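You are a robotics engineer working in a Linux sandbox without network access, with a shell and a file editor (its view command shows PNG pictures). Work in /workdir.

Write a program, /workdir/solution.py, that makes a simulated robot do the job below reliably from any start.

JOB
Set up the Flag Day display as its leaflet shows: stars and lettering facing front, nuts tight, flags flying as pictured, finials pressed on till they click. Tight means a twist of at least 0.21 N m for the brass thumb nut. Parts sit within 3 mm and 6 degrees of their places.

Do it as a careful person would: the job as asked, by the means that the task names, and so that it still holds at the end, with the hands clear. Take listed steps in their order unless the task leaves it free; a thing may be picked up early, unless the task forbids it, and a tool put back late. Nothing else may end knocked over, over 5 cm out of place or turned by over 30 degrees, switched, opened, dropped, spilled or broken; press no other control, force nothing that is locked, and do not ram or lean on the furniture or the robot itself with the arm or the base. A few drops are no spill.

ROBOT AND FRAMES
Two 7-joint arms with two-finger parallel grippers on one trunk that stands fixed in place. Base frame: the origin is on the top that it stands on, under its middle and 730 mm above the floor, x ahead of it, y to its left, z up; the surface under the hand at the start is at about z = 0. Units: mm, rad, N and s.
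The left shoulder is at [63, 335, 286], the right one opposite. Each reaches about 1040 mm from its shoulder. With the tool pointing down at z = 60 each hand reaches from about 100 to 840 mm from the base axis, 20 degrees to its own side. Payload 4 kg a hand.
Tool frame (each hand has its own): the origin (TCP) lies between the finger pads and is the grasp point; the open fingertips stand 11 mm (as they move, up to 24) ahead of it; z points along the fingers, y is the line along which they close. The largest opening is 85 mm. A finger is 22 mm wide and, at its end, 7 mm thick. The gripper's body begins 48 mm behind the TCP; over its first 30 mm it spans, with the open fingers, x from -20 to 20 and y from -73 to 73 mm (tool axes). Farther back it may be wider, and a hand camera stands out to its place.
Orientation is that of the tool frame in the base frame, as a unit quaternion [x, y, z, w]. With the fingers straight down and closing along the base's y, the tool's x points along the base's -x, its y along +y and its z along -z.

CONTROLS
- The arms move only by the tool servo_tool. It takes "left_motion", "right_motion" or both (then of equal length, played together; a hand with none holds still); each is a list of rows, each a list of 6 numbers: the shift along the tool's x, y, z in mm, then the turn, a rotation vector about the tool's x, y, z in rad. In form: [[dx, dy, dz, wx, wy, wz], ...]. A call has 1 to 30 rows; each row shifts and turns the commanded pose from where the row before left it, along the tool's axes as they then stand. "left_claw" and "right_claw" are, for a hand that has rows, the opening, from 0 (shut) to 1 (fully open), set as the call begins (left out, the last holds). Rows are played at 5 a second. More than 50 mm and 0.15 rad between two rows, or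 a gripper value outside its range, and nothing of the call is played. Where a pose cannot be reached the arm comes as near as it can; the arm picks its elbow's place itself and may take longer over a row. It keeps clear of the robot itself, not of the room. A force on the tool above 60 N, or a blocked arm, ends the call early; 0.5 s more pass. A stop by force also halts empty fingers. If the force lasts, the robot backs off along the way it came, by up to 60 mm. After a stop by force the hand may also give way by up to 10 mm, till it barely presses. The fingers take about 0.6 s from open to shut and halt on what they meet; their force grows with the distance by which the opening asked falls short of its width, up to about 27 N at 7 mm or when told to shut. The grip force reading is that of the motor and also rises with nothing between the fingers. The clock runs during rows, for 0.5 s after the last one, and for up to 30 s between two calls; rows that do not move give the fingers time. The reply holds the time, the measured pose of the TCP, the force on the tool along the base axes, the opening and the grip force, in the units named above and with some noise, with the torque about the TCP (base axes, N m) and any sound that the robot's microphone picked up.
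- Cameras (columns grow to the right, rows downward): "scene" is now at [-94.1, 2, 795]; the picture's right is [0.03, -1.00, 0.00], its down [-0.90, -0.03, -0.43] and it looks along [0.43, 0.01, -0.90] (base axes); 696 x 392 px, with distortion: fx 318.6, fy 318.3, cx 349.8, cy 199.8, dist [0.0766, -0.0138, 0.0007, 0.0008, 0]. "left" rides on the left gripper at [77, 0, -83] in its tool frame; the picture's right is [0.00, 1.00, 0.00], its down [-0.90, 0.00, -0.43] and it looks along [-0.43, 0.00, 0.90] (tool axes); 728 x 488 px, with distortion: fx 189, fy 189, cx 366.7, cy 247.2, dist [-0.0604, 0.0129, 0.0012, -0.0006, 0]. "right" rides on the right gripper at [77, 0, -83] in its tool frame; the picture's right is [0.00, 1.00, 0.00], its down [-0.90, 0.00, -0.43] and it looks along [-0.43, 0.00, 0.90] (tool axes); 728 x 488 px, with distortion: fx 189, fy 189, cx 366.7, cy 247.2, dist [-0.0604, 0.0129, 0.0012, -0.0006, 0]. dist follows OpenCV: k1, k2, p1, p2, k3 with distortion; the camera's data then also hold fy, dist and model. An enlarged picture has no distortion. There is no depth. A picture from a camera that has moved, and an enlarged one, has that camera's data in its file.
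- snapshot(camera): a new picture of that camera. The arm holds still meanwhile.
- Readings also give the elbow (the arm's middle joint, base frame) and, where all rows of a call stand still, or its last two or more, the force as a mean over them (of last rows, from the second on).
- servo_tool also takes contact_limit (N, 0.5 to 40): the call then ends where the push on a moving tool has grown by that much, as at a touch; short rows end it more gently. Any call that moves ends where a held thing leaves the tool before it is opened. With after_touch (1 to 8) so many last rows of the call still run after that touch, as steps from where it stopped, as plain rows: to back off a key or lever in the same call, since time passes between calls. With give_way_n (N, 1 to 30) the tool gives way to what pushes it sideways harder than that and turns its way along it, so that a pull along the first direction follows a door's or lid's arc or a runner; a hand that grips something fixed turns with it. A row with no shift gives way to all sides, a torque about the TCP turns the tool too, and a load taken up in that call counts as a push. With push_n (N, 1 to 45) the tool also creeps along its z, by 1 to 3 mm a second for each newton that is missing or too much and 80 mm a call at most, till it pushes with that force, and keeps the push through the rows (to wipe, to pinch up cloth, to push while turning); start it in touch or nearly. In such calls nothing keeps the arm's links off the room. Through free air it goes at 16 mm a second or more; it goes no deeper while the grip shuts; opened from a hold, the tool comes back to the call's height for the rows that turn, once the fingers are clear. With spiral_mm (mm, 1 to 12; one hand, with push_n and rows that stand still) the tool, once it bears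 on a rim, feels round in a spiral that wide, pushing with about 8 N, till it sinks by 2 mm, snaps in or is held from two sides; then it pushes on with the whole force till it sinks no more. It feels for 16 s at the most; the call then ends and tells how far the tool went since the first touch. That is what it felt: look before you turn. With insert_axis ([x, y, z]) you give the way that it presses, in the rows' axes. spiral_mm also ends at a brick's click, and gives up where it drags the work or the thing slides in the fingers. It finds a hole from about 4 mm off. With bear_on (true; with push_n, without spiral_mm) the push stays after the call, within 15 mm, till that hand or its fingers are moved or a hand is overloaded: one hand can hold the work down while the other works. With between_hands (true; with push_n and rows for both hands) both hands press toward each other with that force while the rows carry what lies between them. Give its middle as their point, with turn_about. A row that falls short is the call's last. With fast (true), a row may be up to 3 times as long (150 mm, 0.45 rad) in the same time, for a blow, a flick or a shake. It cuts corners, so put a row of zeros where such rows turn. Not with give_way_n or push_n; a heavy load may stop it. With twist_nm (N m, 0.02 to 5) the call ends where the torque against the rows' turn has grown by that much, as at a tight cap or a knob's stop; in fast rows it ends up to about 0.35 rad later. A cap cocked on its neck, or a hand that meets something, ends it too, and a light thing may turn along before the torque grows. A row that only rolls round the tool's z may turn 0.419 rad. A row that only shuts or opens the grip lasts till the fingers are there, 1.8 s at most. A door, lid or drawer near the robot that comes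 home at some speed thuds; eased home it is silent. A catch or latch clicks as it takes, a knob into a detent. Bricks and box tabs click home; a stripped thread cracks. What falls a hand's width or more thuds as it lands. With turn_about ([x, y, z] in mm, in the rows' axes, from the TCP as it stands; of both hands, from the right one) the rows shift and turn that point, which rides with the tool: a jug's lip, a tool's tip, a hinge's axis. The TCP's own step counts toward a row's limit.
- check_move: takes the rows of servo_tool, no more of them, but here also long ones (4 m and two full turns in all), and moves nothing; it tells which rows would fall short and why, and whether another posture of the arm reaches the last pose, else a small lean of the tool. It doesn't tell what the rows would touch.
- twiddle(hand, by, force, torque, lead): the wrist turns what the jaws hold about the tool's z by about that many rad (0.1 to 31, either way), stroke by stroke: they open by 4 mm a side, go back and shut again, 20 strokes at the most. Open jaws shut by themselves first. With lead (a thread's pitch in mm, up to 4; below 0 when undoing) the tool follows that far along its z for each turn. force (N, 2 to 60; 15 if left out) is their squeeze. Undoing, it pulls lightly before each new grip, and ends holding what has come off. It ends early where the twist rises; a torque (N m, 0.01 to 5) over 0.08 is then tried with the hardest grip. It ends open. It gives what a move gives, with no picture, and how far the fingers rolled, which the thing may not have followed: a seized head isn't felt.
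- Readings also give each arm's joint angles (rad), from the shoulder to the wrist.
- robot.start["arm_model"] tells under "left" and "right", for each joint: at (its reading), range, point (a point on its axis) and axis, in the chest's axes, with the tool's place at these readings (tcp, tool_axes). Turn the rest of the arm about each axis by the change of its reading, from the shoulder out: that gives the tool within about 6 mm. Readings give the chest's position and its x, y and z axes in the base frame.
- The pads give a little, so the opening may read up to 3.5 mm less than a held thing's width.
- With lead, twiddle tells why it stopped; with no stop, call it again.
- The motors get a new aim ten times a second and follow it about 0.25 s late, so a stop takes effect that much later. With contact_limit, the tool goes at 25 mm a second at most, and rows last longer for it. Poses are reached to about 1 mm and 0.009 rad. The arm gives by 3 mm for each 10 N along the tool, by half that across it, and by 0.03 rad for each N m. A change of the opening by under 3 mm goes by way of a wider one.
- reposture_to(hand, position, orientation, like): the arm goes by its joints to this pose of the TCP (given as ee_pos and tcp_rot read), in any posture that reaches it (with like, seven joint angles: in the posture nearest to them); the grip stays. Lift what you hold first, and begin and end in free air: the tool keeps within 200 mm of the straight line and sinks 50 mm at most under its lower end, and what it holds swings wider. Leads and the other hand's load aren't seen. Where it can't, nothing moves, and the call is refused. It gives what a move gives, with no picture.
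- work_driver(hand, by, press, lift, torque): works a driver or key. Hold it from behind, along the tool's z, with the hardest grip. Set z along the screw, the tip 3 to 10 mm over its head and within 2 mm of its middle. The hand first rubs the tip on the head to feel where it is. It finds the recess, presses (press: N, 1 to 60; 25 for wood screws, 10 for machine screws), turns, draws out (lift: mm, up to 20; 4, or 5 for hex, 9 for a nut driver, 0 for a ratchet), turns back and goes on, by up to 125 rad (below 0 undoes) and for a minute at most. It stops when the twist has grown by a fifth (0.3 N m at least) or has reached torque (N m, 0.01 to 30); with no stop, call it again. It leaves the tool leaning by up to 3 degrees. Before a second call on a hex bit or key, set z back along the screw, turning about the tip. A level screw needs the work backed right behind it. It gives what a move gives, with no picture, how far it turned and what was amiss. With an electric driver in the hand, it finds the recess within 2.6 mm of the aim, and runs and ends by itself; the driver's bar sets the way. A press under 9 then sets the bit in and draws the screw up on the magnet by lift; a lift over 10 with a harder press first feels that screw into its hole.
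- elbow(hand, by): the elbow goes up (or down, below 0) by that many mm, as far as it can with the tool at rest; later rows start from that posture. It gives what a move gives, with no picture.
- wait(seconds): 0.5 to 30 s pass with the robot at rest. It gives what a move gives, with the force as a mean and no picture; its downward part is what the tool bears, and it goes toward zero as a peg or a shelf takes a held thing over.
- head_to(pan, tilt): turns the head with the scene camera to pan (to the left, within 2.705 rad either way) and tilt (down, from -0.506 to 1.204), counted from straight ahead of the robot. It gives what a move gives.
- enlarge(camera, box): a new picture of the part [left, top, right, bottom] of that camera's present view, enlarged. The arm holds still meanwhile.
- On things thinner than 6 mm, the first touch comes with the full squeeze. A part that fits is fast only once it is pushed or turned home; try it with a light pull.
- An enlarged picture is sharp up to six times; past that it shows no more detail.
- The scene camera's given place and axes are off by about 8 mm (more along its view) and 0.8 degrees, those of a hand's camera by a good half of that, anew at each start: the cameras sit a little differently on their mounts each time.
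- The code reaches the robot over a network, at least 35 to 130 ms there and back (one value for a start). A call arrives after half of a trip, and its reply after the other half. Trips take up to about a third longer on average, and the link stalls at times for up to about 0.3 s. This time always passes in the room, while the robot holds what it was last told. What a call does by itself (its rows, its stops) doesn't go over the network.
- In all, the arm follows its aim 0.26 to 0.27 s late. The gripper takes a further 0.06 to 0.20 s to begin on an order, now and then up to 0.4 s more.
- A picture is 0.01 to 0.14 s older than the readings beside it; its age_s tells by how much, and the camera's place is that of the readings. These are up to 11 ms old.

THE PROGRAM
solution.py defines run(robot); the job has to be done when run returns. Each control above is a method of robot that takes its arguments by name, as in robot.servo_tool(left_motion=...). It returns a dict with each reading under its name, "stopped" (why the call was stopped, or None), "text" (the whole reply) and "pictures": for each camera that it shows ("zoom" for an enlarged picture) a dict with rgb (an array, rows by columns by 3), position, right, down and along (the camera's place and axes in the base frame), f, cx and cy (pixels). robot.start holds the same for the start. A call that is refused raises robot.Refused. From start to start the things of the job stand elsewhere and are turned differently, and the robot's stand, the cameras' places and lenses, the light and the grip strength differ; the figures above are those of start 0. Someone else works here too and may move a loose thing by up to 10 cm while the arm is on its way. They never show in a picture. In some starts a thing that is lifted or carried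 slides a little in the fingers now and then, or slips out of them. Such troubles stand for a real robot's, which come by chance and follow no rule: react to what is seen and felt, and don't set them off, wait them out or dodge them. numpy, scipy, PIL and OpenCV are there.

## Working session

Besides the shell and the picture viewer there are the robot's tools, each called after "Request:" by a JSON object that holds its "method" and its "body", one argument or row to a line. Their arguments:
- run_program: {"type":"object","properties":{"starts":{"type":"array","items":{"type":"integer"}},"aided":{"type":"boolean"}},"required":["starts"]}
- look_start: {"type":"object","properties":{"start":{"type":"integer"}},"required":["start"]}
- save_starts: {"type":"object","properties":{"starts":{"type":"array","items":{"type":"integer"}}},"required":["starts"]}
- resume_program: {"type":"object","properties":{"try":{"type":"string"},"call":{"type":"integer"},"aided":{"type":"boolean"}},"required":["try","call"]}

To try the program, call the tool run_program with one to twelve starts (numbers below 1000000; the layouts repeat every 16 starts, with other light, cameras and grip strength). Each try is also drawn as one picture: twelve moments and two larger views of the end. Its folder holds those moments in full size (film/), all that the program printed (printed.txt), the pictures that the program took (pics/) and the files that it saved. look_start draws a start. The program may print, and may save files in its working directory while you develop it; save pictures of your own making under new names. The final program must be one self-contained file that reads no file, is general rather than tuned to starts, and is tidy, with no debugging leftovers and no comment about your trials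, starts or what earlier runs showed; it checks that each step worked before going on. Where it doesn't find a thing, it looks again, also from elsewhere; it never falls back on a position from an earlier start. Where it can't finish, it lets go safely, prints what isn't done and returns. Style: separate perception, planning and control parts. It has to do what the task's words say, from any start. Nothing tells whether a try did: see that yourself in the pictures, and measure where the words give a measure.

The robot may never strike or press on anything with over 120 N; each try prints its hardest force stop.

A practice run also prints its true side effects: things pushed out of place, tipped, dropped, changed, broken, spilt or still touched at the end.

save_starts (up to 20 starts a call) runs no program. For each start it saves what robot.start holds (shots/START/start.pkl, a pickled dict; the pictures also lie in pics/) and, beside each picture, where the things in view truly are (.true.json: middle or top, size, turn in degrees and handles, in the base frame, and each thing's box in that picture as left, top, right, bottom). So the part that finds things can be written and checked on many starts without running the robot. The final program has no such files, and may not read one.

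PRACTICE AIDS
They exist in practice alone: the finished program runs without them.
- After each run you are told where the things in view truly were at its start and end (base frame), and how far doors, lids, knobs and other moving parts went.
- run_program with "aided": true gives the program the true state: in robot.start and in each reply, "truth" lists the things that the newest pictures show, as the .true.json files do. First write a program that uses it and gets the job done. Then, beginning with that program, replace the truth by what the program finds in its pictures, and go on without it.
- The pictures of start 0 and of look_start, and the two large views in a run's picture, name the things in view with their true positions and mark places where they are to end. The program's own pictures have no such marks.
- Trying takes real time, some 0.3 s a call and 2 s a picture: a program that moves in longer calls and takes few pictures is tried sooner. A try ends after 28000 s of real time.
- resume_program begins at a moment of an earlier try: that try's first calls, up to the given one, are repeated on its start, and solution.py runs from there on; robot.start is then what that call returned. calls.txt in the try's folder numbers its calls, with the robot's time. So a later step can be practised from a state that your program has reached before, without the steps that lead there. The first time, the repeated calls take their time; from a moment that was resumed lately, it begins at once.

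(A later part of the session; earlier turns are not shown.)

```bash
cd /workdir && cat src/c_planning.py
```

```text
# ======================================================================================
# Planning
# ======================================================================================

class Setback(Exception):
    """An attempt went wrong in a way that another attempt may mend."""


class Refusal(Setback):
    """The robot refused a call, and did not move."""


class DeadEnd(Exception):
    """The job cannot be finished."""


@dataclass(eq=False)
class Thing:
    shape: Shape
    pose: np.ndarray
    certainty: float = 0.0      # the score of the best picture of it
    outline: Shape = None       # what shows of it, if that is less than its shape

    def way_out(self):
        """The shift that frees it: along its own z if it stands in or on something, else off the table."""
        return 40 * self.pose[:3, 2] if upright(self.pose) and self.pose[2, 3] > 2 else 14 * Z

    def boxes(self):
        return [box.moved(self.pose) for box in self.shape.boxes]


class Arm:
    """One arm's kinematics. Postures come in arrays, one row of seven joint angles each."""
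    LOWEST = np.array([-2.8, -1.2, -2.8, 0.3, -2.6, 0.2, -2.9])
    HIGHEST = np.array([2.8, 2.0, 2.8, 2.47, 2.6, 1.98, 2.9])
    SWIVELS = (0.0, -0.6, 0.6, -1.2, 1.2)

    def __init__(self, side, model, chest):
        self.side, self.zero = side, np.array(model["at"])
        self.points = carry(chest, model["point"])
        self.axes = unit(np.array(model["axis"]) @ chest[:3, :3].T)
        self.tool = chest @ from_axes(model["tcp"], model["tool_axes"])
        self.spin = np.sign(self.axes[0, 2])
        # Out of the other arm's way: the left arm turns aside, the right one, which has the wall beside it, stands up.
        self.parked = np.array([0.7 * self.spin, -0.25, 0, 1.5, 0, 1.89, 0] if side == "left" else [0, -0.45, 0, 0.75, 0, 1.3, 0])

    def forward(self, postures):
        """The tool's poses, and the points and directions of the joints' axes."""
        motion = np.tile(np.eye(4), (len(postures), 1, 1))
        points, axes = [], []
        for point, axis, angle in zip(self.points, self.axes, (postures - self.zero).T):
            points.append(motion[:, :3, :3] @ point + motion[:, :3, 3])
            axes.append(motion[:, :3, :3] @ axis)
            step = np.tile(np.eye(4), (len(postures), 1, 1))
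            step[:, :3, :3] = Rotation.from_rotvec(angle[:, None] * axis).as_matrix()
            step[:, :3, 3] = point - step[:, :3, :3] @ point
            motion = motion @ step
        return motion @ self.tool, np.stack(points, axis=1), np.stack(axes, axis=1)

    def solve(self, tools, swivel):
        """Postures that reach the poses with the third joint at swivel, and their strain (infinite if out of reach)."""
        wrists = tools[:, :3, 3] - WRIST_BACK * tools[:, :3, 2] - self.points[1]
        postures = np.tile([0.0, 0.4, 0.0, 1.6, 0.0, 1.1, 0.0], (len(tools), 1))
        postures[:, 0], postures[:, 2] = self.spin * np.arctan2(wrists[:, 1], wrists[:, 0]), swivel
        free, open_ = [0, 1, 3, 4, 5], np.arange(len(tools))
        for _ in range(18):
            now, points, axes = self.forward(postures[open_])
            goal, pointing = tools[open_], now[:, None, :3, 2]
            miss = np.c_[(goal[:, :3, 3] - now[:, :3, 3]) / 300, goal[:, :3, 2] - now[:, :3, 2]]
            slopes = np.concatenate([np.cross(axes, now[:, None, :3, 3] - points) / 300, np.cross(axes, pointing)], axis=2)[:, free]
            step = np.linalg.solve(slopes @ slopes.transpose(0, 2, 1) + 2e-3 * np.eye(5), slopes @ miss[:, :, None])[:, :, 0]
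            postures[np.ix_(open_, free)] += step / np.maximum(1, np.abs(step).max(axis=1, keepdims=True) / 0.5)
            open_ = open_[np.abs(miss).max(axis=1) > 3e-3]
            if not len(open_):
                break
        now, _, axes = self.forward(postures)
        x_now, x_goal = now[:, :3, 0], tools[:, :3, 0]
        postures[:, 6] = np.arctan2((np.cross(x_now, x_goal) * axes[:, 6]).sum(axis=1), (x_now * x_goal).sum(axis=1))
        slack = np.minimum(postures - self.LOWEST, self.HIGHEST - postures)
        strain = 0.4 * (np.clip(1 - slack / 0.3, 0, 1) ** 2).sum(axis=1) + 0.15 * np.abs(swivel)
        strain[(slack < 0).any(axis=1)] = np.inf
        strain[open_] = np.inf
        return postures, strain

    def joints(self, postures):
        """Shoulder, elbow, wrist and flange."""
        tools, points, _ = self.forward(postures)
        return points[:, 1], points[:, 3], points[:, 5], tools[:, :3, 3] - 175 * tools[:, :3, 2]

    def link_balls(self, postures):
        shoulder, elbow, wrist, flange = self.joints(postures)
        links = ((shoulder, elbow, 7), (elbow, wrist, 6), (wrist, flange, 3))
        centres = [start + share * (end - start) for start, end, count in links for share in np.arange(1, count + 1) / count]
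        return np.stack(centres[2:], axis=1), np.array([50] * 4 + [62] + [46] * 5 + [54] + [42] * 3, float)

    def boxes(self, posture):
        shoulder, elbow, wrist, flange = (point[0] for point in self.joints(posture[None]))
        tool = self.forward(posture[None])[0][0]
        return [Box.along(shoulder * (1, 1, 0), shoulder, 55), Box.along(shoulder, elbow, 58), Box.along(elbow, wrist, 52),
                Box.along(wrist, flange, 48), Box.spanning((-58, 104), (-73, 73), (-190, 24)).moved(tool)]


def crowding(centres, radii, margins, boxes):
    """For each row of balls, how far they intrude on their margins around the boxes; infinite where they would touch."""
    cost, middles = np.zeros(len(centres)), centres.mean(axis=1)
    nearby = (np.linalg.norm(centres - middles[:, None], axis=2) + radii + margins).max(axis=1)
    for box in boxes:
        rows = np.flatnonzero((box.gaps(middles) < nearby) & np.isfinite(cost))
        gaps = box.gaps(centres[rows]) - radii
        cost[rows] += np.where(gaps.min(axis=1) < 0.3, np.inf, np.maximum(1 - (gaps / margins).min(axis=1), 0) ** 2)
    return cost


def hand_crowding(tools, bulk, boxes, extra=0.0):
    """The crowding of balls that ride with the tool: those near the fingertips need the least margin."""
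    margins = np.clip(4 + 0.1 * (20 - bulk[:, 2]), 4, 30) + extra
    return crowding(carry_each(tools, bulk[:, :3]), bulk[:, 3], margins, boxes)


def arm_crowding(arm, postures, boxes):
    centres, radii = arm.link_balls(postures)
    return crowding(centres, radii, np.full(len(radii), 45.0), boxes)


def rate(arm, strokes, bulk, boxes):
    """The cost of each stroke (a few tool poses that are passed in one posture), and the posture for its last pose."""
    count, length = strokes.shape[:2]
    cost = hand_crowding(strokes.reshape(-1, 4, 4), bulk, boxes).reshape(count, length).max(axis=1)
    best, chosen = np.full(count, np.inf), np.zeros((count, 7))
    for swivel in Arm.SWIVELS:
        rows = np.flatnonzero(np.isfinite(cost) & (best > 0.15 * abs(swivel) + 0.05))
        if len(rows):
            postures, strain = arm.solve(strokes[rows].reshape(-1, 4, 4), swivel)
            valid = np.isfinite(strain)
            strain[valid] += arm_crowding(arm, postures[valid], boxes)
            strain, postures = strain.reshape(-1, length).max(axis=1), postures.reshape(-1, length, 7)
            strain[np.ptp(postures, axis=1).max(axis=1) > 1.5] = np.inf
            better = strain < best[rows]
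            best[rows[better]], chosen[rows[better]] = strain[better], postures[better, -1]
    return cost + best, chosen


# ---- Grips ----

@dataclass(eq=False)
class Grip:
    tool: np.ndarray        # the tool's pose in the part's frame
    cost: float


def grip_at(height, aside, azimuth, tilt, width, cost=0.0):
    """A grip with the fingertips at that height of the part and that far aside, across the closing line.
    It is turned by azimuth about the part's z, and tilted about the closing line."""
    tool = turn(azimuth * DEG * Z) @ shift(aside, 0, height) @ TOOL_DOWN @ turn(tilt * DEG * Y) @ shift(z=-fingertip(width))
    return Grip(tool, cost + 0.25 * (tilt / 30) ** 2)


def corner_drop(tilt):
    """How far below the middle of a tilted fingertip its corner lies."""
    return 9.0 * abs(np.sin(tilt * DEG))


def plinth_grips():
    return [grip_at(2 + corner_drop(tilt), x, azimuth, tilt, 58, (x / 80) ** 2)
            for x, azimuth, tilt in product((-75, -60, -40, -20, 0, 20, 40, 60, 75), (0, 180), (-30, -15, 0, 15, 30))]


def arch_grips():
    return [grip_at(z, x, azimuth, tilt, 54, (x / 50) ** 2 + (z - 22) / 60)
            for x, z, azimuth, tilt in product((-25, 0, 25), (22, 36), (0, 180), (-40, -25, -12, 0, 12, 25, 40))]


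def nut_grips():
    return [grip_at(3, 0, 0, 0, 28)]


def plaque_grips():
    return [grip_at(z, x, azimuth, tilt, 6, (x / 60) ** 2 + (z - 22) / 40)
            for x, z, azimuth, tilt in product((-38, -30, 30, 38), (26, 30, 34), (0, 180), range(-40, 41, 10))]


def flag_grips(shape):
    """At the top of the staff: with the fingers on both sides of the banner, or turned any way above it."""
    top = STAFF_LENGTH[shape.colour]
    astride = [grip_at(top - depth, 0, azimuth, tilt, 8, 0.02 * (24 - depth) + 0.0005 * azimuth)
               for depth, azimuth, tilt in product((24, 17, 11), (0, 180), range(-44, 45, 11))]
    azimuths = [angle for angle in range(0, 360, 30 if shape.colour == "red" else 90) if angle % 180]
    above = [grip_at(top - 13 + corner_drop(tilt), aside, azimuth, tilt, 8, 0.15 + 0.02 * abs(aside) + 0.1 * bool(azimuth % 90))
             for aside, azimuth, tilt in product((-4, 0, 4), azimuths, range(-44, 45, 11))]
    return astride + above


def finial_grips():
    return [grip_at(z + corner_drop(tilt), x, 0, tilt, 16, 0.03 * abs(x) + 0.03 * (z - 3))
            for x, z, tilt in product((-6, -3, 0, 3, 6), (3, 9), range(-45, 46, 15))]


def likes_of(shape, pose):
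    """The poses in which a thing of that shape looks and works the same."""
    count = {FINIAL: 24, NUT: 12, PLINTH: 2}.get(shape, 1)
    angles = np.linspace(0, 2 * np.pi, count, endpoint=False)
    return np.array([pose @ turn(angle * Z) for angle in angles])


@dataclass(eq=False)
class Reach:
    """A way to get at a part: its pose (one of its likes) and the posture in which the hand hovers over it."""
    part: np.ndarray
    hover: np.ndarray
    posture: np.ndarray
    cost: float


def best_reaches(arm, grips, parts, way, bulk, boxes):
    """For each grip the best of the part's poses; way(tool) is the shift from there to where the hand hovers."""
    tools = [part @ grip for grip in grips for part in parts]
    strokes = np.array([[frame(share * way(tool)) @ tool for share in (0.0, 0.3, 1.0)] for tool in tools])
    cost, postures = rate(arm, strokes, bulk, boxes)
    cost = cost + 0.03 * np.abs(postures[:, 6])
    rows = np.arange(len(grips)) * len(parts) + cost.reshape(len(grips), -1).argmin(axis=1)
    return [Reach(parts[row % len(parts)], strokes[row, -1], postures[row], cost[row]) for row in rows]


def best_viewpoint(arm, target, span, bulk, boxes, azimuth=None, across=None):
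    """A pose, with its posture and cost, from which the hand's camera sees the target from about that far.
    azimuth is the preferred turn of the hand; across is the normal of a plane that is not to be seen edge-on."""
    asides = (0.0,) if across is None else (0.0, -0.8, 0.8)
    options = list(product(np.arange(12) * 30 * DEG, (0, -20 * DEG, 20 * DEG, -40 * DEG, 40 * DEG), (1.0, 0.8), asides))
    tools = np.array([frame(target) @ turn(yaw * Z) @ TOOL_DOWN @ turn(tilt * Y) @ shift(-55, aside * share * span, 83 - share * span)
                      for yaw, tilt, share, aside in options])
    yaw, tilt, share, _ = np.transpose(options)
    eyes = carry_each(tools, np.array([CAMERA_AT]))[:, 0]
    rows = np.arange(len(tools)) if across is None else np.flatnonzero(np.abs(unit(eyes - target) @ across) > 0.55)
    cost, postures = rate(arm, tools[rows, None], bulk + (0, 0, 0, 12), boxes)
    cost += (tilt ** 2 + 1 - share)[rows] + (0.1 * np.abs(postures[:, 6]) if azimuth is None else 1 - np.cos(yaw[rows] - azimuth))
    if across is not None:
        cost += 0.3 * (eyes[rows, 0] > target[0])
    best = cost.argmin()
    return tools[rows[best]], postures[best], cost[best]


# ---- Routes ----

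def near_upper_arm(arm, postures, tools, bulk):
    """Infinite for the postures in which something that rides with the tool comes near the arm's own upper link."""
    shoulder, elbow = (point[:, None] for point in arm.joints(postures)[:2])
    centres, link = carry_each(tools, bulk[:, :3]) - shoulder, elbow - shoulder
    shares = np.clip((centres * link).sum(axis=2) / (link * link).sum(axis=2), 0, 1)
    gaps = np.linalg.norm(centres - shares[..., None] * link, axis=2) - bulk[:, 3]
    return np.where(gaps.min(axis=1) < 75, np.inf, 0.0)


def swing_costs(arm, starts, ends, bulk, boxes, samples=32):
    """The cost of going by the joints from each start posture to its end posture."""
    postures = np.linspace(starts, ends, samples, axis=1).reshape(-1, 7)
    tools = arm.forward(postures)[0]
    cost = 2 * hand_crowding(tools, bulk + (0, 0, 0, 5), boxes, extra=22.0) + arm_crowding(arm, postures, boxes)
    cost += near_upper_arm(arm, postures, tools, bulk)
    cost, places = cost.reshape(-1, samples), tools[:, :3, 3].reshape(-1, samples, 3)
    lean = np.arccos(np.clip(-tools[:, 2, 2], -1, 1)).reshape(-1, samples)
    line = np.linspace(places[:, 0], places[:, -1], samples, axis=1)
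    astray = (places[:, :, 2].min(axis=1) < line[:, :, 2].min(axis=1) - 40) | (np.linalg.norm(places - line, axis=2).max(axis=1) > 170)
    return np.where(astray, np.inf, cost.max(axis=1) + cost.mean(axis=1) + 0.5 * np.maximum(lean - 0.8, 0).max(axis=1))


def exits(arm, tool, posture, bulk, boxes):
    """Postures out in the open that straight moves from the tool's pose lead to, and the cost of each move."""
    slants = [unit(np.array([np.cos(a), np.sin(a), 0.5])) for a in np.arange(8) * 45 * DEG]
    ways, lengths = np.array([Z, -tool[:3, 2]] + slants), np.arange(0, 301, 10.0)
    tools = np.array([frame(length * way) @ tool for way in ways for length in lengths])
    postures, strain = arm.solve(tools, posture[2])
    cost = hand_crowding(tools, bulk, boxes) + arm_crowding(arm, postures, boxes)
    cost[~np.isfinite(strain) | (np.abs(postures - posture).max(axis=1) > 1.5)] = np.inf
    cost, postures = cost.reshape(len(ways), -1), postures.reshape(len(ways), -1, 7)
    cost[:, 0], postures[:, 0] = 0.0, posture
    cost = np.maximum.accumulate(cost, axis=1) + lengths / 1000
    stops = [0, 3, 6, 10, 14, 19, 24, 30]
    others, toll = postures[1:, stops[1:]].reshape(-1, 7), cost[1:, stops[1:]].ravel() + 0.15
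    best = np.argsort(toll + swing_costs(arm, others, others, bulk, boxes, samples=1))[:3]
    postures, cost = np.vstack([postures[0, stops], others[best]]), np.append(cost[0, stops], toll[best])
    return postures[np.isfinite(cost)], cost[np.isfinite(cost)]


def plan_route(arm, start, start_posture, goal, goal_posture, bulk, boxes):
    """Straight out, across by the joints (if that is better, by way of a further posture) and straight in.
    Returns the postures between these legs."""
    def table(starts, ends):
        pairs = np.array(list(product(starts, ends)))
        return swing_costs(arm, pairs[:, 0], pairs[:, 1], bulk, boxes).reshape(len(starts), len(ends))

    outs, out_cost = exits(arm, start, start_posture, bulk, boxes)
    ins, in_cost = exits(arm, goal, goal_posture, bulk, boxes)
    direct = out_cost[:, None] + table(outs, ins) + in_cost
    i, j = np.unravel_index(direct.argmin(), direct.shape)
    best, route = direct[i, j], [outs[i], ins[j]]
    if best > 0.9:
        random = np.random.default_rng(0)
        vias = outs[-1] + random.uniform(size=(400, 1)) * (ins[-1] - outs[-1]) + (0, -0.2, 0, 0, 0, 0, 0)
        vias += random.normal(size=vias.shape) * (0.25, 0.25, 0, 0.3, 0.2, 0.2, 0.8)
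        vias = np.clip(vias, Arm.LOWEST + 0.2, Arm.HIGHEST - 0.2)
        vias = vias[swing_costs(arm, vias, vias, bulk, boxes, samples=1) < 0.2][:30]
        if len(vias):
            first, second = out_cost[:, None] + table(outs, vias), in_cost[:, None] + table(ins, vias)
            total = first.min(axis=0) + second.min(axis=0) + 0.3
            k = total.argmin()
            if total[k] < best:
                best, route = total[k], [outs[first[:, k].argmin()], vias[k], ins[second[:, k].argmin()]]
    if not np.isfinite(best):
        raise Setback(f"no clear route for the {arm.side} arm")
    return np.array(route)


# ---- The steps of the leaflet ----

HOVER = 55.0            # how high over a loose part the hand stops to look
STRAIGHT = 2.5 * DEG    # a banner that is turned by less flies as pictured


@dataclass(eq=False)
class Step:
    name: str
    shape: Shape
    base: "Step"            # the step of the part that this one goes on
    seat: np.ndarray        # where the part ends, in the frame of that part
    entry: float = 0.0      # how far it slides along its z to get there
    grips: list = None
    width: float = 0.0      # of the part between the fingers
    play: float = 12.0      # by how much more the fingers open around it
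    thing: Thing = None     # the part, once it is in place
    retaken: bool = False   # whether the part has sat askew once and been taken out again

    def goal(self):
        return self.base.thing.pose @ self.seat if self.base else self.seat

    def twist(self):
        """By how much a flag is turned about its staff, out of the plane of the display."""
        local = inverse(self.base.thing.pose) @ self.thing.pose
        wanted = unit(np.cross(Y, local[:3, 2])) * np.sign(self.seat[0, 0])
        return np.arctan2(np.cross(wanted, local[:3, 0]) @ local[:3, 2], wanted @ local[:3, 0])


def banner_set(colour, lean):
    """The inner banners are set a little towards the back, so that a finger fits between each and the next staff."""
    return 0.0 if colour == "red" else 2 * DEG * (-1 if lean < 0 else 1)


def leaflet_steps():
    """The foot's step, and the others in the leaflet's order; the steps of one list may be taken in any order."""
    ear_top = FOOT_TOP + PLINTH_HEIGHT + EAR_HEIGHT
    foot = Step("foot", FOOT, None, None)
    plinth = Step("plinth", PLINTH, foot, shift(0, STUD_Y, FOOT_TOP), STUD_TOP - FOOT_TOP, plinth_grips(), 58)
    arch = Step("arch", ARCH, foot, shift(0, STUD_Y, ear_top - EAR_HEIGHT), STUD_TOP - ear_top + EAR_HEIGHT, arch_grips(), 54)
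    nuts = [Step(f"{side} nut", NUT, foot, shift(x, STUD_Y, ear_top), STUD_TOP - ear_top, nut_grips(), 28)
            for side, x in (("left", -STUD_X), ("right", STUD_X))]
    plaque = Step("plaque", PLAQUE, foot, shift(0, SLOT_Y, FOOT_TOP - SLOT_DEPTH), SLOT_DEPTH, plaque_grips(), 6)
    flags = [Step(f"{'' if lean == 0 else 'right ' if lean > 0 else 'left '}{colour} flag", FLAGS[colour], arch,
                  socket_mouth(lean, y) @ shift(z=-SOCKET_DEPTH) @ turn(banner_set(colour, lean) * Z), SOCKET_DEPTH,
                  flag_grips(FLAGS[colour]), 8, 14) for colour, lean, y in SOCKETS]
    finials = [Step(f"finial of the {flag.name}", FINIAL, flag, shift(z=STAFF_LENGTH[flag.shape.colour] - FINIAL_SOCKET),
                    FINIAL_SOCKET, finial_grips(), 16) for flag in reversed(flags)]
    return foot, [[plinth], [arch], nuts, [plaque], flags[:1], flags[1:3], flags[3:], finials]


class Room:
    """What is known of the table: the foot, the loose and the mounted parts, and what else is in the way."""

    def __init__(self, columns, right_limit):
        self.foot, self.leaflets, self.loose, self.mounted = None, [], [], []
        self.stands = list(columns)         # boxes that stay put
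        self.right_limit = right_limit      # the arms keep to the left of this y, for the wall's sake

    def things(self):
        return ([self.foot] if self.foot else []) + self.leaflets + self.loose + self.mounted

    def boxes(self, without=None):
        far = (-2000, 2000)
        boxes = TRUNK + self.stands + [Box.spanning(far, far, (-500, -2)), Box.spanning(far, (-2000, self.right_limit), far)]
        if self.foot is None:
            return boxes + [Box.spanning((120, 900), far, (0, 200)), Box.spanning((610, 900), far, (0, 270))]
        boxes.append(Box.spanning((60, 900), (self.foot.pose[1, 3] + 520, 2000), (0, 80)))
        return boxes + [box for thing in self.things() if thing is not without for box in thing.boxes()]

    def known(self, shape):
        """The loose things of that shape, the surest first."""
        return sorted((thing for thing in self.loose if thing.shape is shape), key=lambda thing: -thing.certainty)

    @staticmethod
    def missing(shape, things):
        """Whether the kit has more parts of that shape than these things hold."""
        return sum(thing.shape is shape for thing in things) < KIT[shape]

    def add_stand(self, box):
        self.stands = [stand for stand in self.stands if distance(stand.pose, box.pose) > 40] + [box]

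    def move_foot(self, pose):
        """Takes a new measure of the foot; what is mounted on it goes along."""
        motion = pose @ inverse(self.foot.pose)
        for thing in [self.foot] + self.mounted:
            thing.pose = motion @ thing.pose


@dataclass(eq=False)
class Plan:
    arm: Arm
    step: Step
    thing: Thing
    grip: np.ndarray
    pick: Reach
    cost: float


def pick_reaches(arm, step, grips, thing, boxes):
    """Parts that stand in something are approached along their own z, the others along the fingers."""
    def way(tool):
        return HOVER * (unit(thing.way_out()) if np.linalg.norm(thing.way_out()) > 20 else -tool[:3, 2])

    return best_reaches(arm, grips, likes_of(step.shape, thing.pose), way, hand_balls(step.width + step.play), boxes)


def seat_reaches(arm, step, grips, boxes, likes=None):
    """The part hovers over the mouth of its seat, where the hand's camera should see its lower end."""
    way = (step.entry + 20) * step.goal()[:3, 2]
    likes = likes_of(step.shape, step.goal()) if likes is None else likes
    reaches = best_reaches(arm, grips, likes, lambda tool: way, hand_balls(step.width), boxes)
    lower_end = step.goal()[:3, 3] + way + np.outer((0, 10), unit(way))
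    for reach in reaches:
        if np.isfinite(reach.cost) and any(box.hides(carry(reach.hover, CAMERA_AT), lower_end).any() for box in boxes):
            reach.cost += 0.6
    return reaches


def plan_hover(arm, step, grip, boxes, tried=None):
    """How to hold the part over its seat; if that can be done, turned well away from the pose that was tried."""
    reach = seat_reaches(arm, step, [grip], boxes)[0]
    others = [] if tried is None else [like for like in likes_of(step.shape, step.goal()) if abs(like[:3, 0] @ tried[:3, 0]) < 0.7]
    if others and (other := seat_reaches(arm, step, [grip], boxes, others)[0]).cost < reach.cost + 0.7:
        return other
    if not np.isfinite(reach.cost):
        raise Setback(f"the {step.name} cannot be seated as it is held")
    return reach


class HoleSearch:
    """Where to try next for a hole that should lie at (0, 0), given where it was not."""

    def __init__(self):
        self.spots = np.array(list(product(np.arange(-5, 5.01, 0.2), repeat=2)))
        far = np.linalg.norm(self.spots, axis=1)
        self.belief, self.errors = (1 + (far / 1.2) ** 2) ** -2.5, []
        self.aim = np.zeros(2)

    def missed_at(self, spot):
        self.belief *= 1 - 0.9 * np.exp(-(np.linalg.norm(self.spots - spot, axis=1) / 0.8) ** 4)
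        self.errors.append(spot - self.aim)
        side = int(np.sqrt(len(self.spots)))
        best = self.spots[cv2.GaussianBlur(self.belief.reshape(side, side), (0, 0), 2.5).argmax()]
        self.aim = best - np.clip(np.sum(self.errors, axis=0) / (len(self.errors) + 1), -1.5, 1.5)


def plan_stage(arms, tolls, steps, things, room):
    """Shares out the things among steps that take the same kind of part, and plans the first of these steps.
    tolls tells for each arm what it costs to bring it into play."""
    grips = steps[0].grips
    tools, plans = [grip.tool for grip in grips], {}
    for arm, other in zip(arms, reversed(arms)):
        parked = other.boxes(other.parked)
        seats = [seat_reaches(arm, step, tools, room.boxes() + parked) for step in steps]
        picks = [pick_reaches(arm, steps[0], tools, thing, room.boxes(without=thing) + parked) for thing in things]
        for (i, step), (j, thing) in product(enumerate(steps), enumerate(things)):
            costs = [grip.cost + pick.cost + seat.cost for grip, pick, seat in zip(grips, picks[j], seats[i])]
            best = int(np.argmin(costs))
            plan = Plan(arm, step, thing, tools[best], picks[j][best], costs[best] + tolls[arm.side])
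            plans[i, j] = min(plan, plans.get((i, j), plan), key=lambda option: option.cost)
    table = np.array([[min(plans[i, j].cost, 100.0) for j in range(len(things))] for i in range(len(steps))])
    chosen = [plans[pair] for pair in zip(*linear_sum_assignment(table)) if np.isfinite(plans[pair].cost)]
    if not chosen:
        raise Setback(f"no way to take a part for the {steps[0].name} and seat it")
    return min(chosen, key=lambda plan: tolls[plan.arm.side])


def plan_regrip(arms, tolls, step, room):
    """Plans to take hold of a mounted finial, by its bulb."""
    grips = [grip_at(14, 0, 0, tilt, step.width) for tilt in range(-45, 46, 15)]
    plans = []
    for arm, other in zip(arms, reversed(arms)):
        boxes = room.boxes(without=step.thing) + other.boxes(other.parked)
        picks = pick_reaches(arm, step, [grip.tool for grip in grips], step.thing, boxes)
        plans += [Plan(arm, step, step.thing, grip.tool, pick, grip.cost + pick.cost + tolls[arm.side]) for grip, pick in zip(grips, picks)]
    best = min(plans, key=lambda plan: plan.cost)
    if not np.isfinite(best.cost):
        raise Setback(f"no way to take hold of the {step.name}")
    return best


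def free_roll(arm, posture, bulk, boxes):
    """How far the hand can roll back (below zero) and forth about its z from that posture.
    The elbow swivels along with a roll, to the side that spares the last joint."""
    ends = []
    for sense in (-1, 1):
        rolls = sense * np.arange(0, max(2.7 + sense * posture[6], 0.1), 0.1)
        tools = arm.forward(posture[None])[0][0] @ np.array([turn(roll * Z) for roll in rolls])
        one, other = (arm.solve(tools, posture[2] + side * 0.5 * rolls)[0] for side in (-1, 1))
        postures = np.where(np.abs(one[:, 6:]) < np.abs(other[:, 6:]), one, other)
        blocked = np.flatnonzero((hand_crowding(tools, bulk, boxes) > 0.35) | (arm_crowding(arm, postures, boxes) > 0.6))
        ends.append(rolls[max(blocked[0] - 1, 0)] if len(blocked) else rolls[-1])
    return ends


def carried_bulk(shape, in_hand, opening):
    held = shape.balls.copy()
    held[:, :3] = carry(in_hand, held[:, :3])
    return np.vstack([hand_balls(opening), held])
```

```bash
cd /workdir && cat src/d_control.py; cat dev/tail.py
```

```text
# ======================================================================================
# Control
# ======================================================================================

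STILL = [0.0] * 6


class Link:
    """Calls the robot and keeps its newest readings."""

    def __init__(self, robot):
        self.robot, self.readings = robot, dict(robot.start)
        self.clicks = 0

    def call(self, control, **arguments):
        try:
            reply = getattr(self.robot, control)(**arguments)
        except self.robot.Refused as refusal:
            raise Refusal(f"{control} was refused: {refusal}") from refusal
        self.readings.update(reply)
        self.clicks += any(sound in str(reply.get("heard")) for sound in ("snap", "click"))
        return reply


def stated_pose(picture):
    return from_axes(picture["position"], (picture["right"], picture["down"], picture["along"]))


class Camera:
    def __init__(self, link, name):
        self.link, self.name = link, name
        self.first = link.readings["pictures"][name]
        self.wood = None

    def take(self, pose, points):
        """A picture, enlarged so that it just holds the points if any are given; pose is where the camera is."""
        if points is None:
            return self.link.call("snapshot", camera=self.name)["pictures"][self.name]
        local = carry(inverse(pose), points)
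        rays = np.c_[np.clip(local[:, :2] / np.maximum(local[:, 2:], 1.0), -2, 2), np.ones(len(local))]
        lens = np.array([[self.first["f"], 0, self.first["cx"]], [0, self.first["fy"], self.first["cy"]], [0, 0, 1]])
        pixels = cv2.projectPoints(rays, np.zeros(3), np.zeros(3), lens, np.asarray(self.first["dist"], float))[0][:, 0]
        size = np.array(self.first["rgb"].shape[1::-1])
        low, high = np.clip(pixels.min(axis=0), 0, size), np.clip(pixels.max(axis=0), 0, size)
        span = size * np.clip(((high - low) / size).max(), 1 / 6, 1)
        corner = np.clip((low + high - span) / 2, 0, size - span)
        return self.link.call("enlarge", camera=self.name, box=[int(n) for n in (*corner, *(corner + span))])["pictures"]["zoom"]

    def view(self, picture, pose):
        view = View(picture, pose)
        if self.wood is None:
            self.wood = wood_colour(view)
        view.wood = self.wood
        return view


class Head:
    def __init__(self, link):
        self.link, self.camera = link, Camera(link, "scene")

    def look(self, pan):
        self.link.call("head_to", pan=float(pan), tilt=1.05)
        picture = self.camera.take(None, None)
        return self.camera.view(picture, stated_pose(picture))


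def rows_through(poses):
    """Rows of servo_tool that lead from the first pose through the others."""
    steps = [inverse(a) @ b for a, b in zip(poses, poses[1:])]
    return [[float(value) for value in (*step[:3, 3], *rotation_vector(step))] for step in steps]


def rows_between(start, goal, pace):
    """Rows for the straight way between two poses, at most pace mm each."""
    count = int(np.ceil(max(distance(start, goal) / pace, angle_between(start, goal) / 0.12, 1e-3)))
    return rows_through([blend(start, goal, share) for share in np.linspace(0, 1, count + 1)])


def rolling_rows(angle, sink=0.0, pace=0.41):
    """Rows that roll the tool about its z while it goes along it."""
    count = max(1, int(np.ceil(abs(angle) / pace)))
    return [[0.0, 0.0, float(sink / count), 0.0, 0.0, float(angle / count)]] * count


class Hand:
    """One arm with its gripper and its camera."""

    def __init__(self, link, side):
        self.link, self.side, self.camera = link, side, Camera(link, side)
        self.arm = Arm(side, link.readings["arm_model"][side], from_axes(link.readings["chest position"], link.readings["chest axes"]))
        self.stated_mount = inverse(self.arm.forward(self.posture[None])[0][0]) @ stated_pose(self.camera.first)
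        self.mount, self.calibrated = self.stated_mount, False
        self.aim = self.tool                        # the commanded pose, which rows are counted from
        self.load, self.in_hand = None, None        # the shape that is held, and its pose in the tool frame

    def reading(self, name):
        return np.array(self.link.readings[f"{self.side}_{name}"], float)

    @property
    def tool(self):
        return frame(self.reading("ee_pos"), Rotation.from_quat(self.reading("tcp_rot")).as_matrix())

    @property
    def posture(self):
        return self.reading("joint angles")

    @property
    def opening(self):
        return float(self.reading("gripper_width"))

    @property
    def held(self):
        return self.tool @ self.in_hand

    def bulk(self):
        return carried_bulk(self.load, self.in_hand, self.opening) if self.load else hand_balls(self.opening)

    def rightmost(self):
        """The least y of the arm and its hand."""
        centres, radii = self.arm.link_balls(self.posture[None])
        bulk = self.bulk()
        return min((centres[0, :, 1] - radii).min(), (carry(self.tool, bulk[:, :3])[:, 1] - bulk[:, 3]).min())

    def look(self, points=None, screens=()):
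        """A view of the points. The picture's axes tell the tool's turn more finely than its reading does."""
        picture = self.camera.take(self.tool @ self.mount, points)
        tool = frame(self.reading("ee_pos"), (stated_pose(picture) @ inverse(self.stated_mount))[:3, :3])
        view = self.camera.view(picture, tool @ self.mount)
        view.tool, view.screens = tool, [box.moved(tool) for box in hand_boxes(self.opening)] + list(screens)
        return view

    def sees(self, points, across):
        """Whether the camera has the points in a near and free view that is not edge-on to the plane with that normal."""
        camera = self.tool @ self.mount
        local = carry(inverse(camera), points)
        inside = (np.abs(local[:, :2]) < local[:, 2:] * (1.3, 0.9)).all() and local[:, 2].max() < 380
        hidden = any(box.moved(self.tool).hides(camera[:3, 3], points).any() for box in hand_boxes(self.opening))
        return inside and not hidden and abs(unit(camera[:3, 3] - points.mean(axis=0)) @ across) > 0.4

    def play(self, rows, opening=None, **options):
        """Plays rows and keeps track of the commanded pose. Returns the reply."""
        if opening is not None:
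            options[f"{self.side}_claw"] = float(np.clip(opening / FULL_OPENING, 0, 1))
        reply = self.link.call("servo_tool", **{f"{self.side}_motion": rows}, **options)
        line = [self.aim]
        for row in rows:
            line += [line[-1] @ nudge(np.multiply(row, share)) for share in np.linspace(0.1, 1, 10)]
        if "push_n" in options or "give_way_n" in options or "twist_nm" in options and reply["stopped"]:
            self.aim = self.tool
        elif reply["stopped"]:
            self.aim = min(line, key=lambda pose: distance(pose, self.tool) + 100 * angle_between(pose, self.tool))
        else:
            self.aim = line[-1]
        if reply["stopped"] and not options.keys() & {"contact_limit", "push_n", "twist_nm"}:
            raise Setback(f"the {self.side} arm was stopped: {reply['stopped']}")
        return reply

    def follow(self, poses, pace=30.0):
        """Goes straight from one of the poses to the next."""
        rows = [row for start, goal in zip([self.aim, *poses], poses) for row in rows_between(start, goal, pace)] + [STILL]
        for first in range(0, len(rows), 30):
            self.play(rows[first:first + 30])
        if distance(self.tool, poses[-1]) > 12 or angle_between(self.tool, poses[-1]) > 0.15:
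            self.aim = self.tool
            raise Setback(f"the {self.side} arm fell short of its goal")

    def glide(self, goal, pace=30.0):
        self.follow([goal], pace)

    def feel_towards(self, goal, force, pace=5.0, **options):
        """Goes straight towards the pose till it is there or meets that force. Returns the reply."""
        rows = rows_between(self.aim, goal, max(pace, distance(self.aim, goal) / 28))
        return self.play(rows + [STILL], contact_limit=force, **options)

    def move_by(self, way, pace=12.0):
        self.glide(frame(way) @ self.aim, pace)

    def swing(self, posture):
        """Goes by the joints to the posture; where that is refused, takes the tool along the same path by rows."""
        tool = self.arm.forward(posture[None])[0][0]
        try:
            reply = self.link.call("reposture_to", hand=self.side, position=tool[:3, 3].tolist(), like=posture.tolist(),
                                   orientation=Rotation.from_matrix(tool[:3, :3]).as_quat().tolist())
        except Refusal:
            return self.follow(self.arm.forward(np.linspace(self.posture, posture, 16)[1:])[0], 40.0)
        self.aim = tool
        if reply["stopped"] or distance(self.tool, tool) > 12:
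            self.aim = self.tool
            raise Setback(f"the {self.side} arm did not get across: {reply['stopped']}")

    def travel(self, goal, posture, boxes):
        """Takes the tool, with what it holds, around the boxes to the pose."""
        if np.abs(posture - self.posture).max() < 0.12 and distance(self.tool, goal) < 25:
            return self.glide(goal)
        route = plan_route(self.arm, self.tool, self.posture, goal, posture, self.bulk(), boxes)
        out = self.arm.forward(route[:1])[0][0]
        if distance(self.tool, out) > 5:
            self.glide(out)
        for stop in route[1:]:
            self.swing(stop)
        if distance(self.aim, goal) > 2:
            self.glide(goal)

    def set_fingers(self, opening):
        if abs(opening - self.opening) > 1.5:
            self.play([STILL] * 2, opening)

    def squeeze(self):
        self.play([STILL] * 3, 0.0)

    def holds(self, width):
        return width - 4.5 < self.opening < width + 2.5


# ---------------- development only ----------------
import os as _os, pickle as _pickle, time as _time, traceback as _tb, sys as _sys
_LOG = open('log.txt', 'w', buffering=1); _N = [0, 0]; _T0 = _time.time()
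def _f(a):
    if isinstance(a, Fit): return 'fit[sup %.2f/%.2f n %d v %s mr %s sd %s]' % (a.support, a.weakest, a.count, np.round(a.values[:3], 2), np.round(a.values[3:6] * 1e3, 1), np.round(a.spread[:3], 2))
    if isinstance(a, np.ndarray) and a.shape == (4, 4): return '<%.2f %.2f %.2f | %.2f %.2f %.2f>' % (*a[:3, 3], *(Rotation.from_matrix(a[:3, :3]).as_euler('xyz') / DEG))
    if isinstance(a, np.ndarray): return str(np.round(a, 2).tolist())
    if isinstance(a, (float, np.floating)): return '%.2f' % a
    return str(a)
def trace(*a, show=None):
    tag = ''
    if show:
        v, shape, pose = show; im = v.rgb.copy()
        pts, n, h = visible_edges(shape, inverse(v.pose) @ pose, v)
        for u, hh in zip(v.project(carry(pose, pts)), h): cv2.circle(im, (int(u[0] * 16), int(u[1] * 16)), 12, (255, 255, 0) if hh else (0, 255, 0), -1, cv2.LINE_AA, 4)
        _N[1] += 1; tag = ' @o%03d' % _N[1]; cv2.imwrite('o%03d.jpg' % _N[1], im[:, :, ::-1], [1, 90])
    _LOG.write('* ' + ' '.join(_f(x) for x in a) + tag + '\n')
def true_state(job, step):
    t = job.link.readings.get('truth'); key = step.shape.name.split()[0]
    if t:
        for x in (t['things'] if isinstance(t, dict) else t):
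            if key in x['name'] and ('flag' in x['name']) == ('flag' in step.shape.name or key == 'plaque') and np.linalg.norm(np.array(x['centre']) - step.goal()[:3, 3]) < 140: _LOG.write('  truth %s\n' % {k: v for k, v in x.items() if k != 'box'})
_SHAPES = {s.name: s for s in [FOOT, PLINTH, ARCH, NUT, FINIAL, LEAFLET, PLAQUE, *FLAGS.values()]}
_SHAPES['in holder'] = PLAQUE_IN_HOLDER; _JOB = []
_init = Job.__init__
def _init2(self, robot): _init(self, robot); _JOB[:] = [self]
Job.__init__ = _init2
def _name(s): return s and next(k for k, v in _SHAPES.items() if v is s)
def _state(job):
    P = job.place; steps = [job.foot] + [s for st in job.stages for s in st]; T = P.room.things()
    ix = lambda t: T.index(t) if t in T else None
    return dict(things=[(t.shape.name, t.pose, t.certainty, _name(t.outline)) for t in T], steps={s.name: ix(s.thing) for s in steps},
                room={k: [ix(t) for t in getattr(P.room, k)] for k in ('leaflets', 'loose', 'mounted')},
                stands=[(b.pose, b.half) for b in P.room.stands], limit=P.room.right_limit, hand=P.hand.side, wood=P.head.camera.wood,
                hands={s: (h.stated_mount, h.mount, h.calibrated, h.camera.wood, h.load and h.load.name, h.in_hand, h.aim) for s, h in P.hands.items()},
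                readings={k: v for k, v in P.link.readings.items() if k != 'pictures'}, start=P.link.robot.first, last=job.last_spot,
                source=job.handling and job.handling.source and job.handling.source.pose)
def checkpoint(place, step=None, **extra):
    _pickle.dump((_state(_JOB[0]), step and step.name, extra), open('state_%d.pkl' % _N[0], 'wb')); _LOG.write('# checkpoint %d\n' % _N[0])
def _restore(robot, path):
    S, stepname, extra = _pickle.load(open(path, 'rb')); now = robot.start; robot.start = robot.first = S['start']
    job = Job(robot); P = job.place; P.link.readings.update(S['readings']); P.link.readings.update({k: v for k, v in now.items() if k != 'pictures'})
    T = [Thing(_SHAPES[t[0]], t[1], t[2], _SHAPES.get(t[3]) if len(t) > 3 else None) for t in S['things']]; P.room.foot = T[0]
    for k, v in S['room'].items(): setattr(P.room, k, [T[i] for i in v])
    steps = {s.name: s for s in [job.foot] + [s for st in job.stages for s in st]}
    for n, i in S['steps'].items(): steps[n].thing = None if i is None else T[i]
    for b in S['stands']: P.room.add_stand(Box(*b))
    P.room.right_limit = S['limit']; P.hand = P.hands[S['hand']]; P.head.camera.wood = S['wood']; job.last_spot = S.get('last')
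    for s, (sm, m, c, w, l, ih, aim) in S['hands'].items():
        h = P.hands[s]; h.aim = aim; h.stated_mount, h.mount, h.calibrated, h.camera.wood, h.load, h.in_hand = sm, m, c, w, l and _SHAPES[l], ih
    if stepname:
        H = job.handling = Handling(P, steps[stepname]); H.like = extra.get('like'); H.way_out = H.goal()[:3, 2]
        if S.get('source') is not None: H.source = Thing(H.shape, S['source'])
    return job
def _short(l):
    for a, b in (('np.float64', ''), (" hand): the force on the tool changed by as much as was asked; the commanded pose now lies on the row's line, as far along as the tool got", ') TOUCH'), ('stopped=stopped in ', ''), ("'camera': ", ''), ("'contact_limit'", 'lim'), ("'right_claw'", 'claw'), ("'left_claw'", 'claw'), (', ', ' '), ('[0.0 0.0 0.0]', '0')): l = l.replace(a, b)
    return l
class _Spy:
    def __init__(s, r): s.r, s.start, s.first, s.Refused = r, r.start, r.start, r.Refused
    def __getattr__(s, name):
        def call(**k):
            side = k.get('hand') or ('left' if 'left_motion' in k else 'right'); rows = k.get(side + '_motion')
            a = {x: (round(y, 2) if isinstance(y, float) else y) for x, y in k.items() if 'motion' not in x and x not in ('position', 'orientation', 'like', 'hand')}
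            try: r = getattr(s.r, name)(**k)
            except s.Refused as e: _LOG.write('REFUSED %s %s %s\n' % (name, k, e)); raise
            _N[0] += 1; line = '%d %s %s' % (_N[0], name[:5], a or '')
            if rows: line += ' %dr%s' % (len(rows), _f(np.sum(rows, axis=0)[:3]))
            if side + '_ee_pos' in r and name not in ('head_to',):
                line += ' %s t%.0f p%s F%s w%s g%.0f' % (side[0], r['clock'], r[side + '_ee_pos'], r[side + '_force'], r[side + '_gripper_width'], r[side + '_grasp_force'])
                if 'like' in k: line += ' dq%.2f' % np.abs(np.array(k['like']) - r[side + '_joint angles']).max()
                known = tuple(x + ':' for x in r)
                line += ' ' + ' | '.join(l for l in r['text'].split('\n') if l.strip() and not l.startswith(known))
                line += ''.join(' %s=%s' % (x, r[x]) for x in r if r[x] is not None and 'joints allow' not in x and not x.startswith('stopped in') and x not in ('text', 'pictures', 'clock', 'truth') and not x.startswith(('left_', 'right_', 'chest', 'head ')))
            _LOG.write(_short(line) + '\n'); return r
        return call
_look = Hand.look
def _keep(self, *a, **k):
    v = _look(self, *a, **k)
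    _pickle.dump(dict(png=cv2.imencode('.png', v.rgb)[1], pose=v.pose, f=v.f, centre=v.centre, wood=v.wood, tool=v.tool, opening=self.opening, in_hand=self.in_hand,
                      screens=[(type(b).__name__, b.pose, b.half) for b in v.screens]), open('v%d.pkl' % _N[0], 'wb')); return v
Hand.look = _keep
_run = run
def run(robot):
    spy = _Spy(robot)
    try:
        if RESUME:
            _N[0] = int(RESUME.split('_')[-1][:-4]); experiment(_restore(spy, RESUME))
        else: _run(spy)
    except Exception: _LOG.write(_tb.format_exc()); print(_tb.format_exc()[-600:])
    _LOG.write('END real %.0f s\n' % (_time.time() - _T0))
def experiment(job):
    if job.handling: H = job.handling; H.measure_grip(); H.insert(); H.let_go(); H.inspect(); job.handling = None
    job.do_all()
RESUME = None
```

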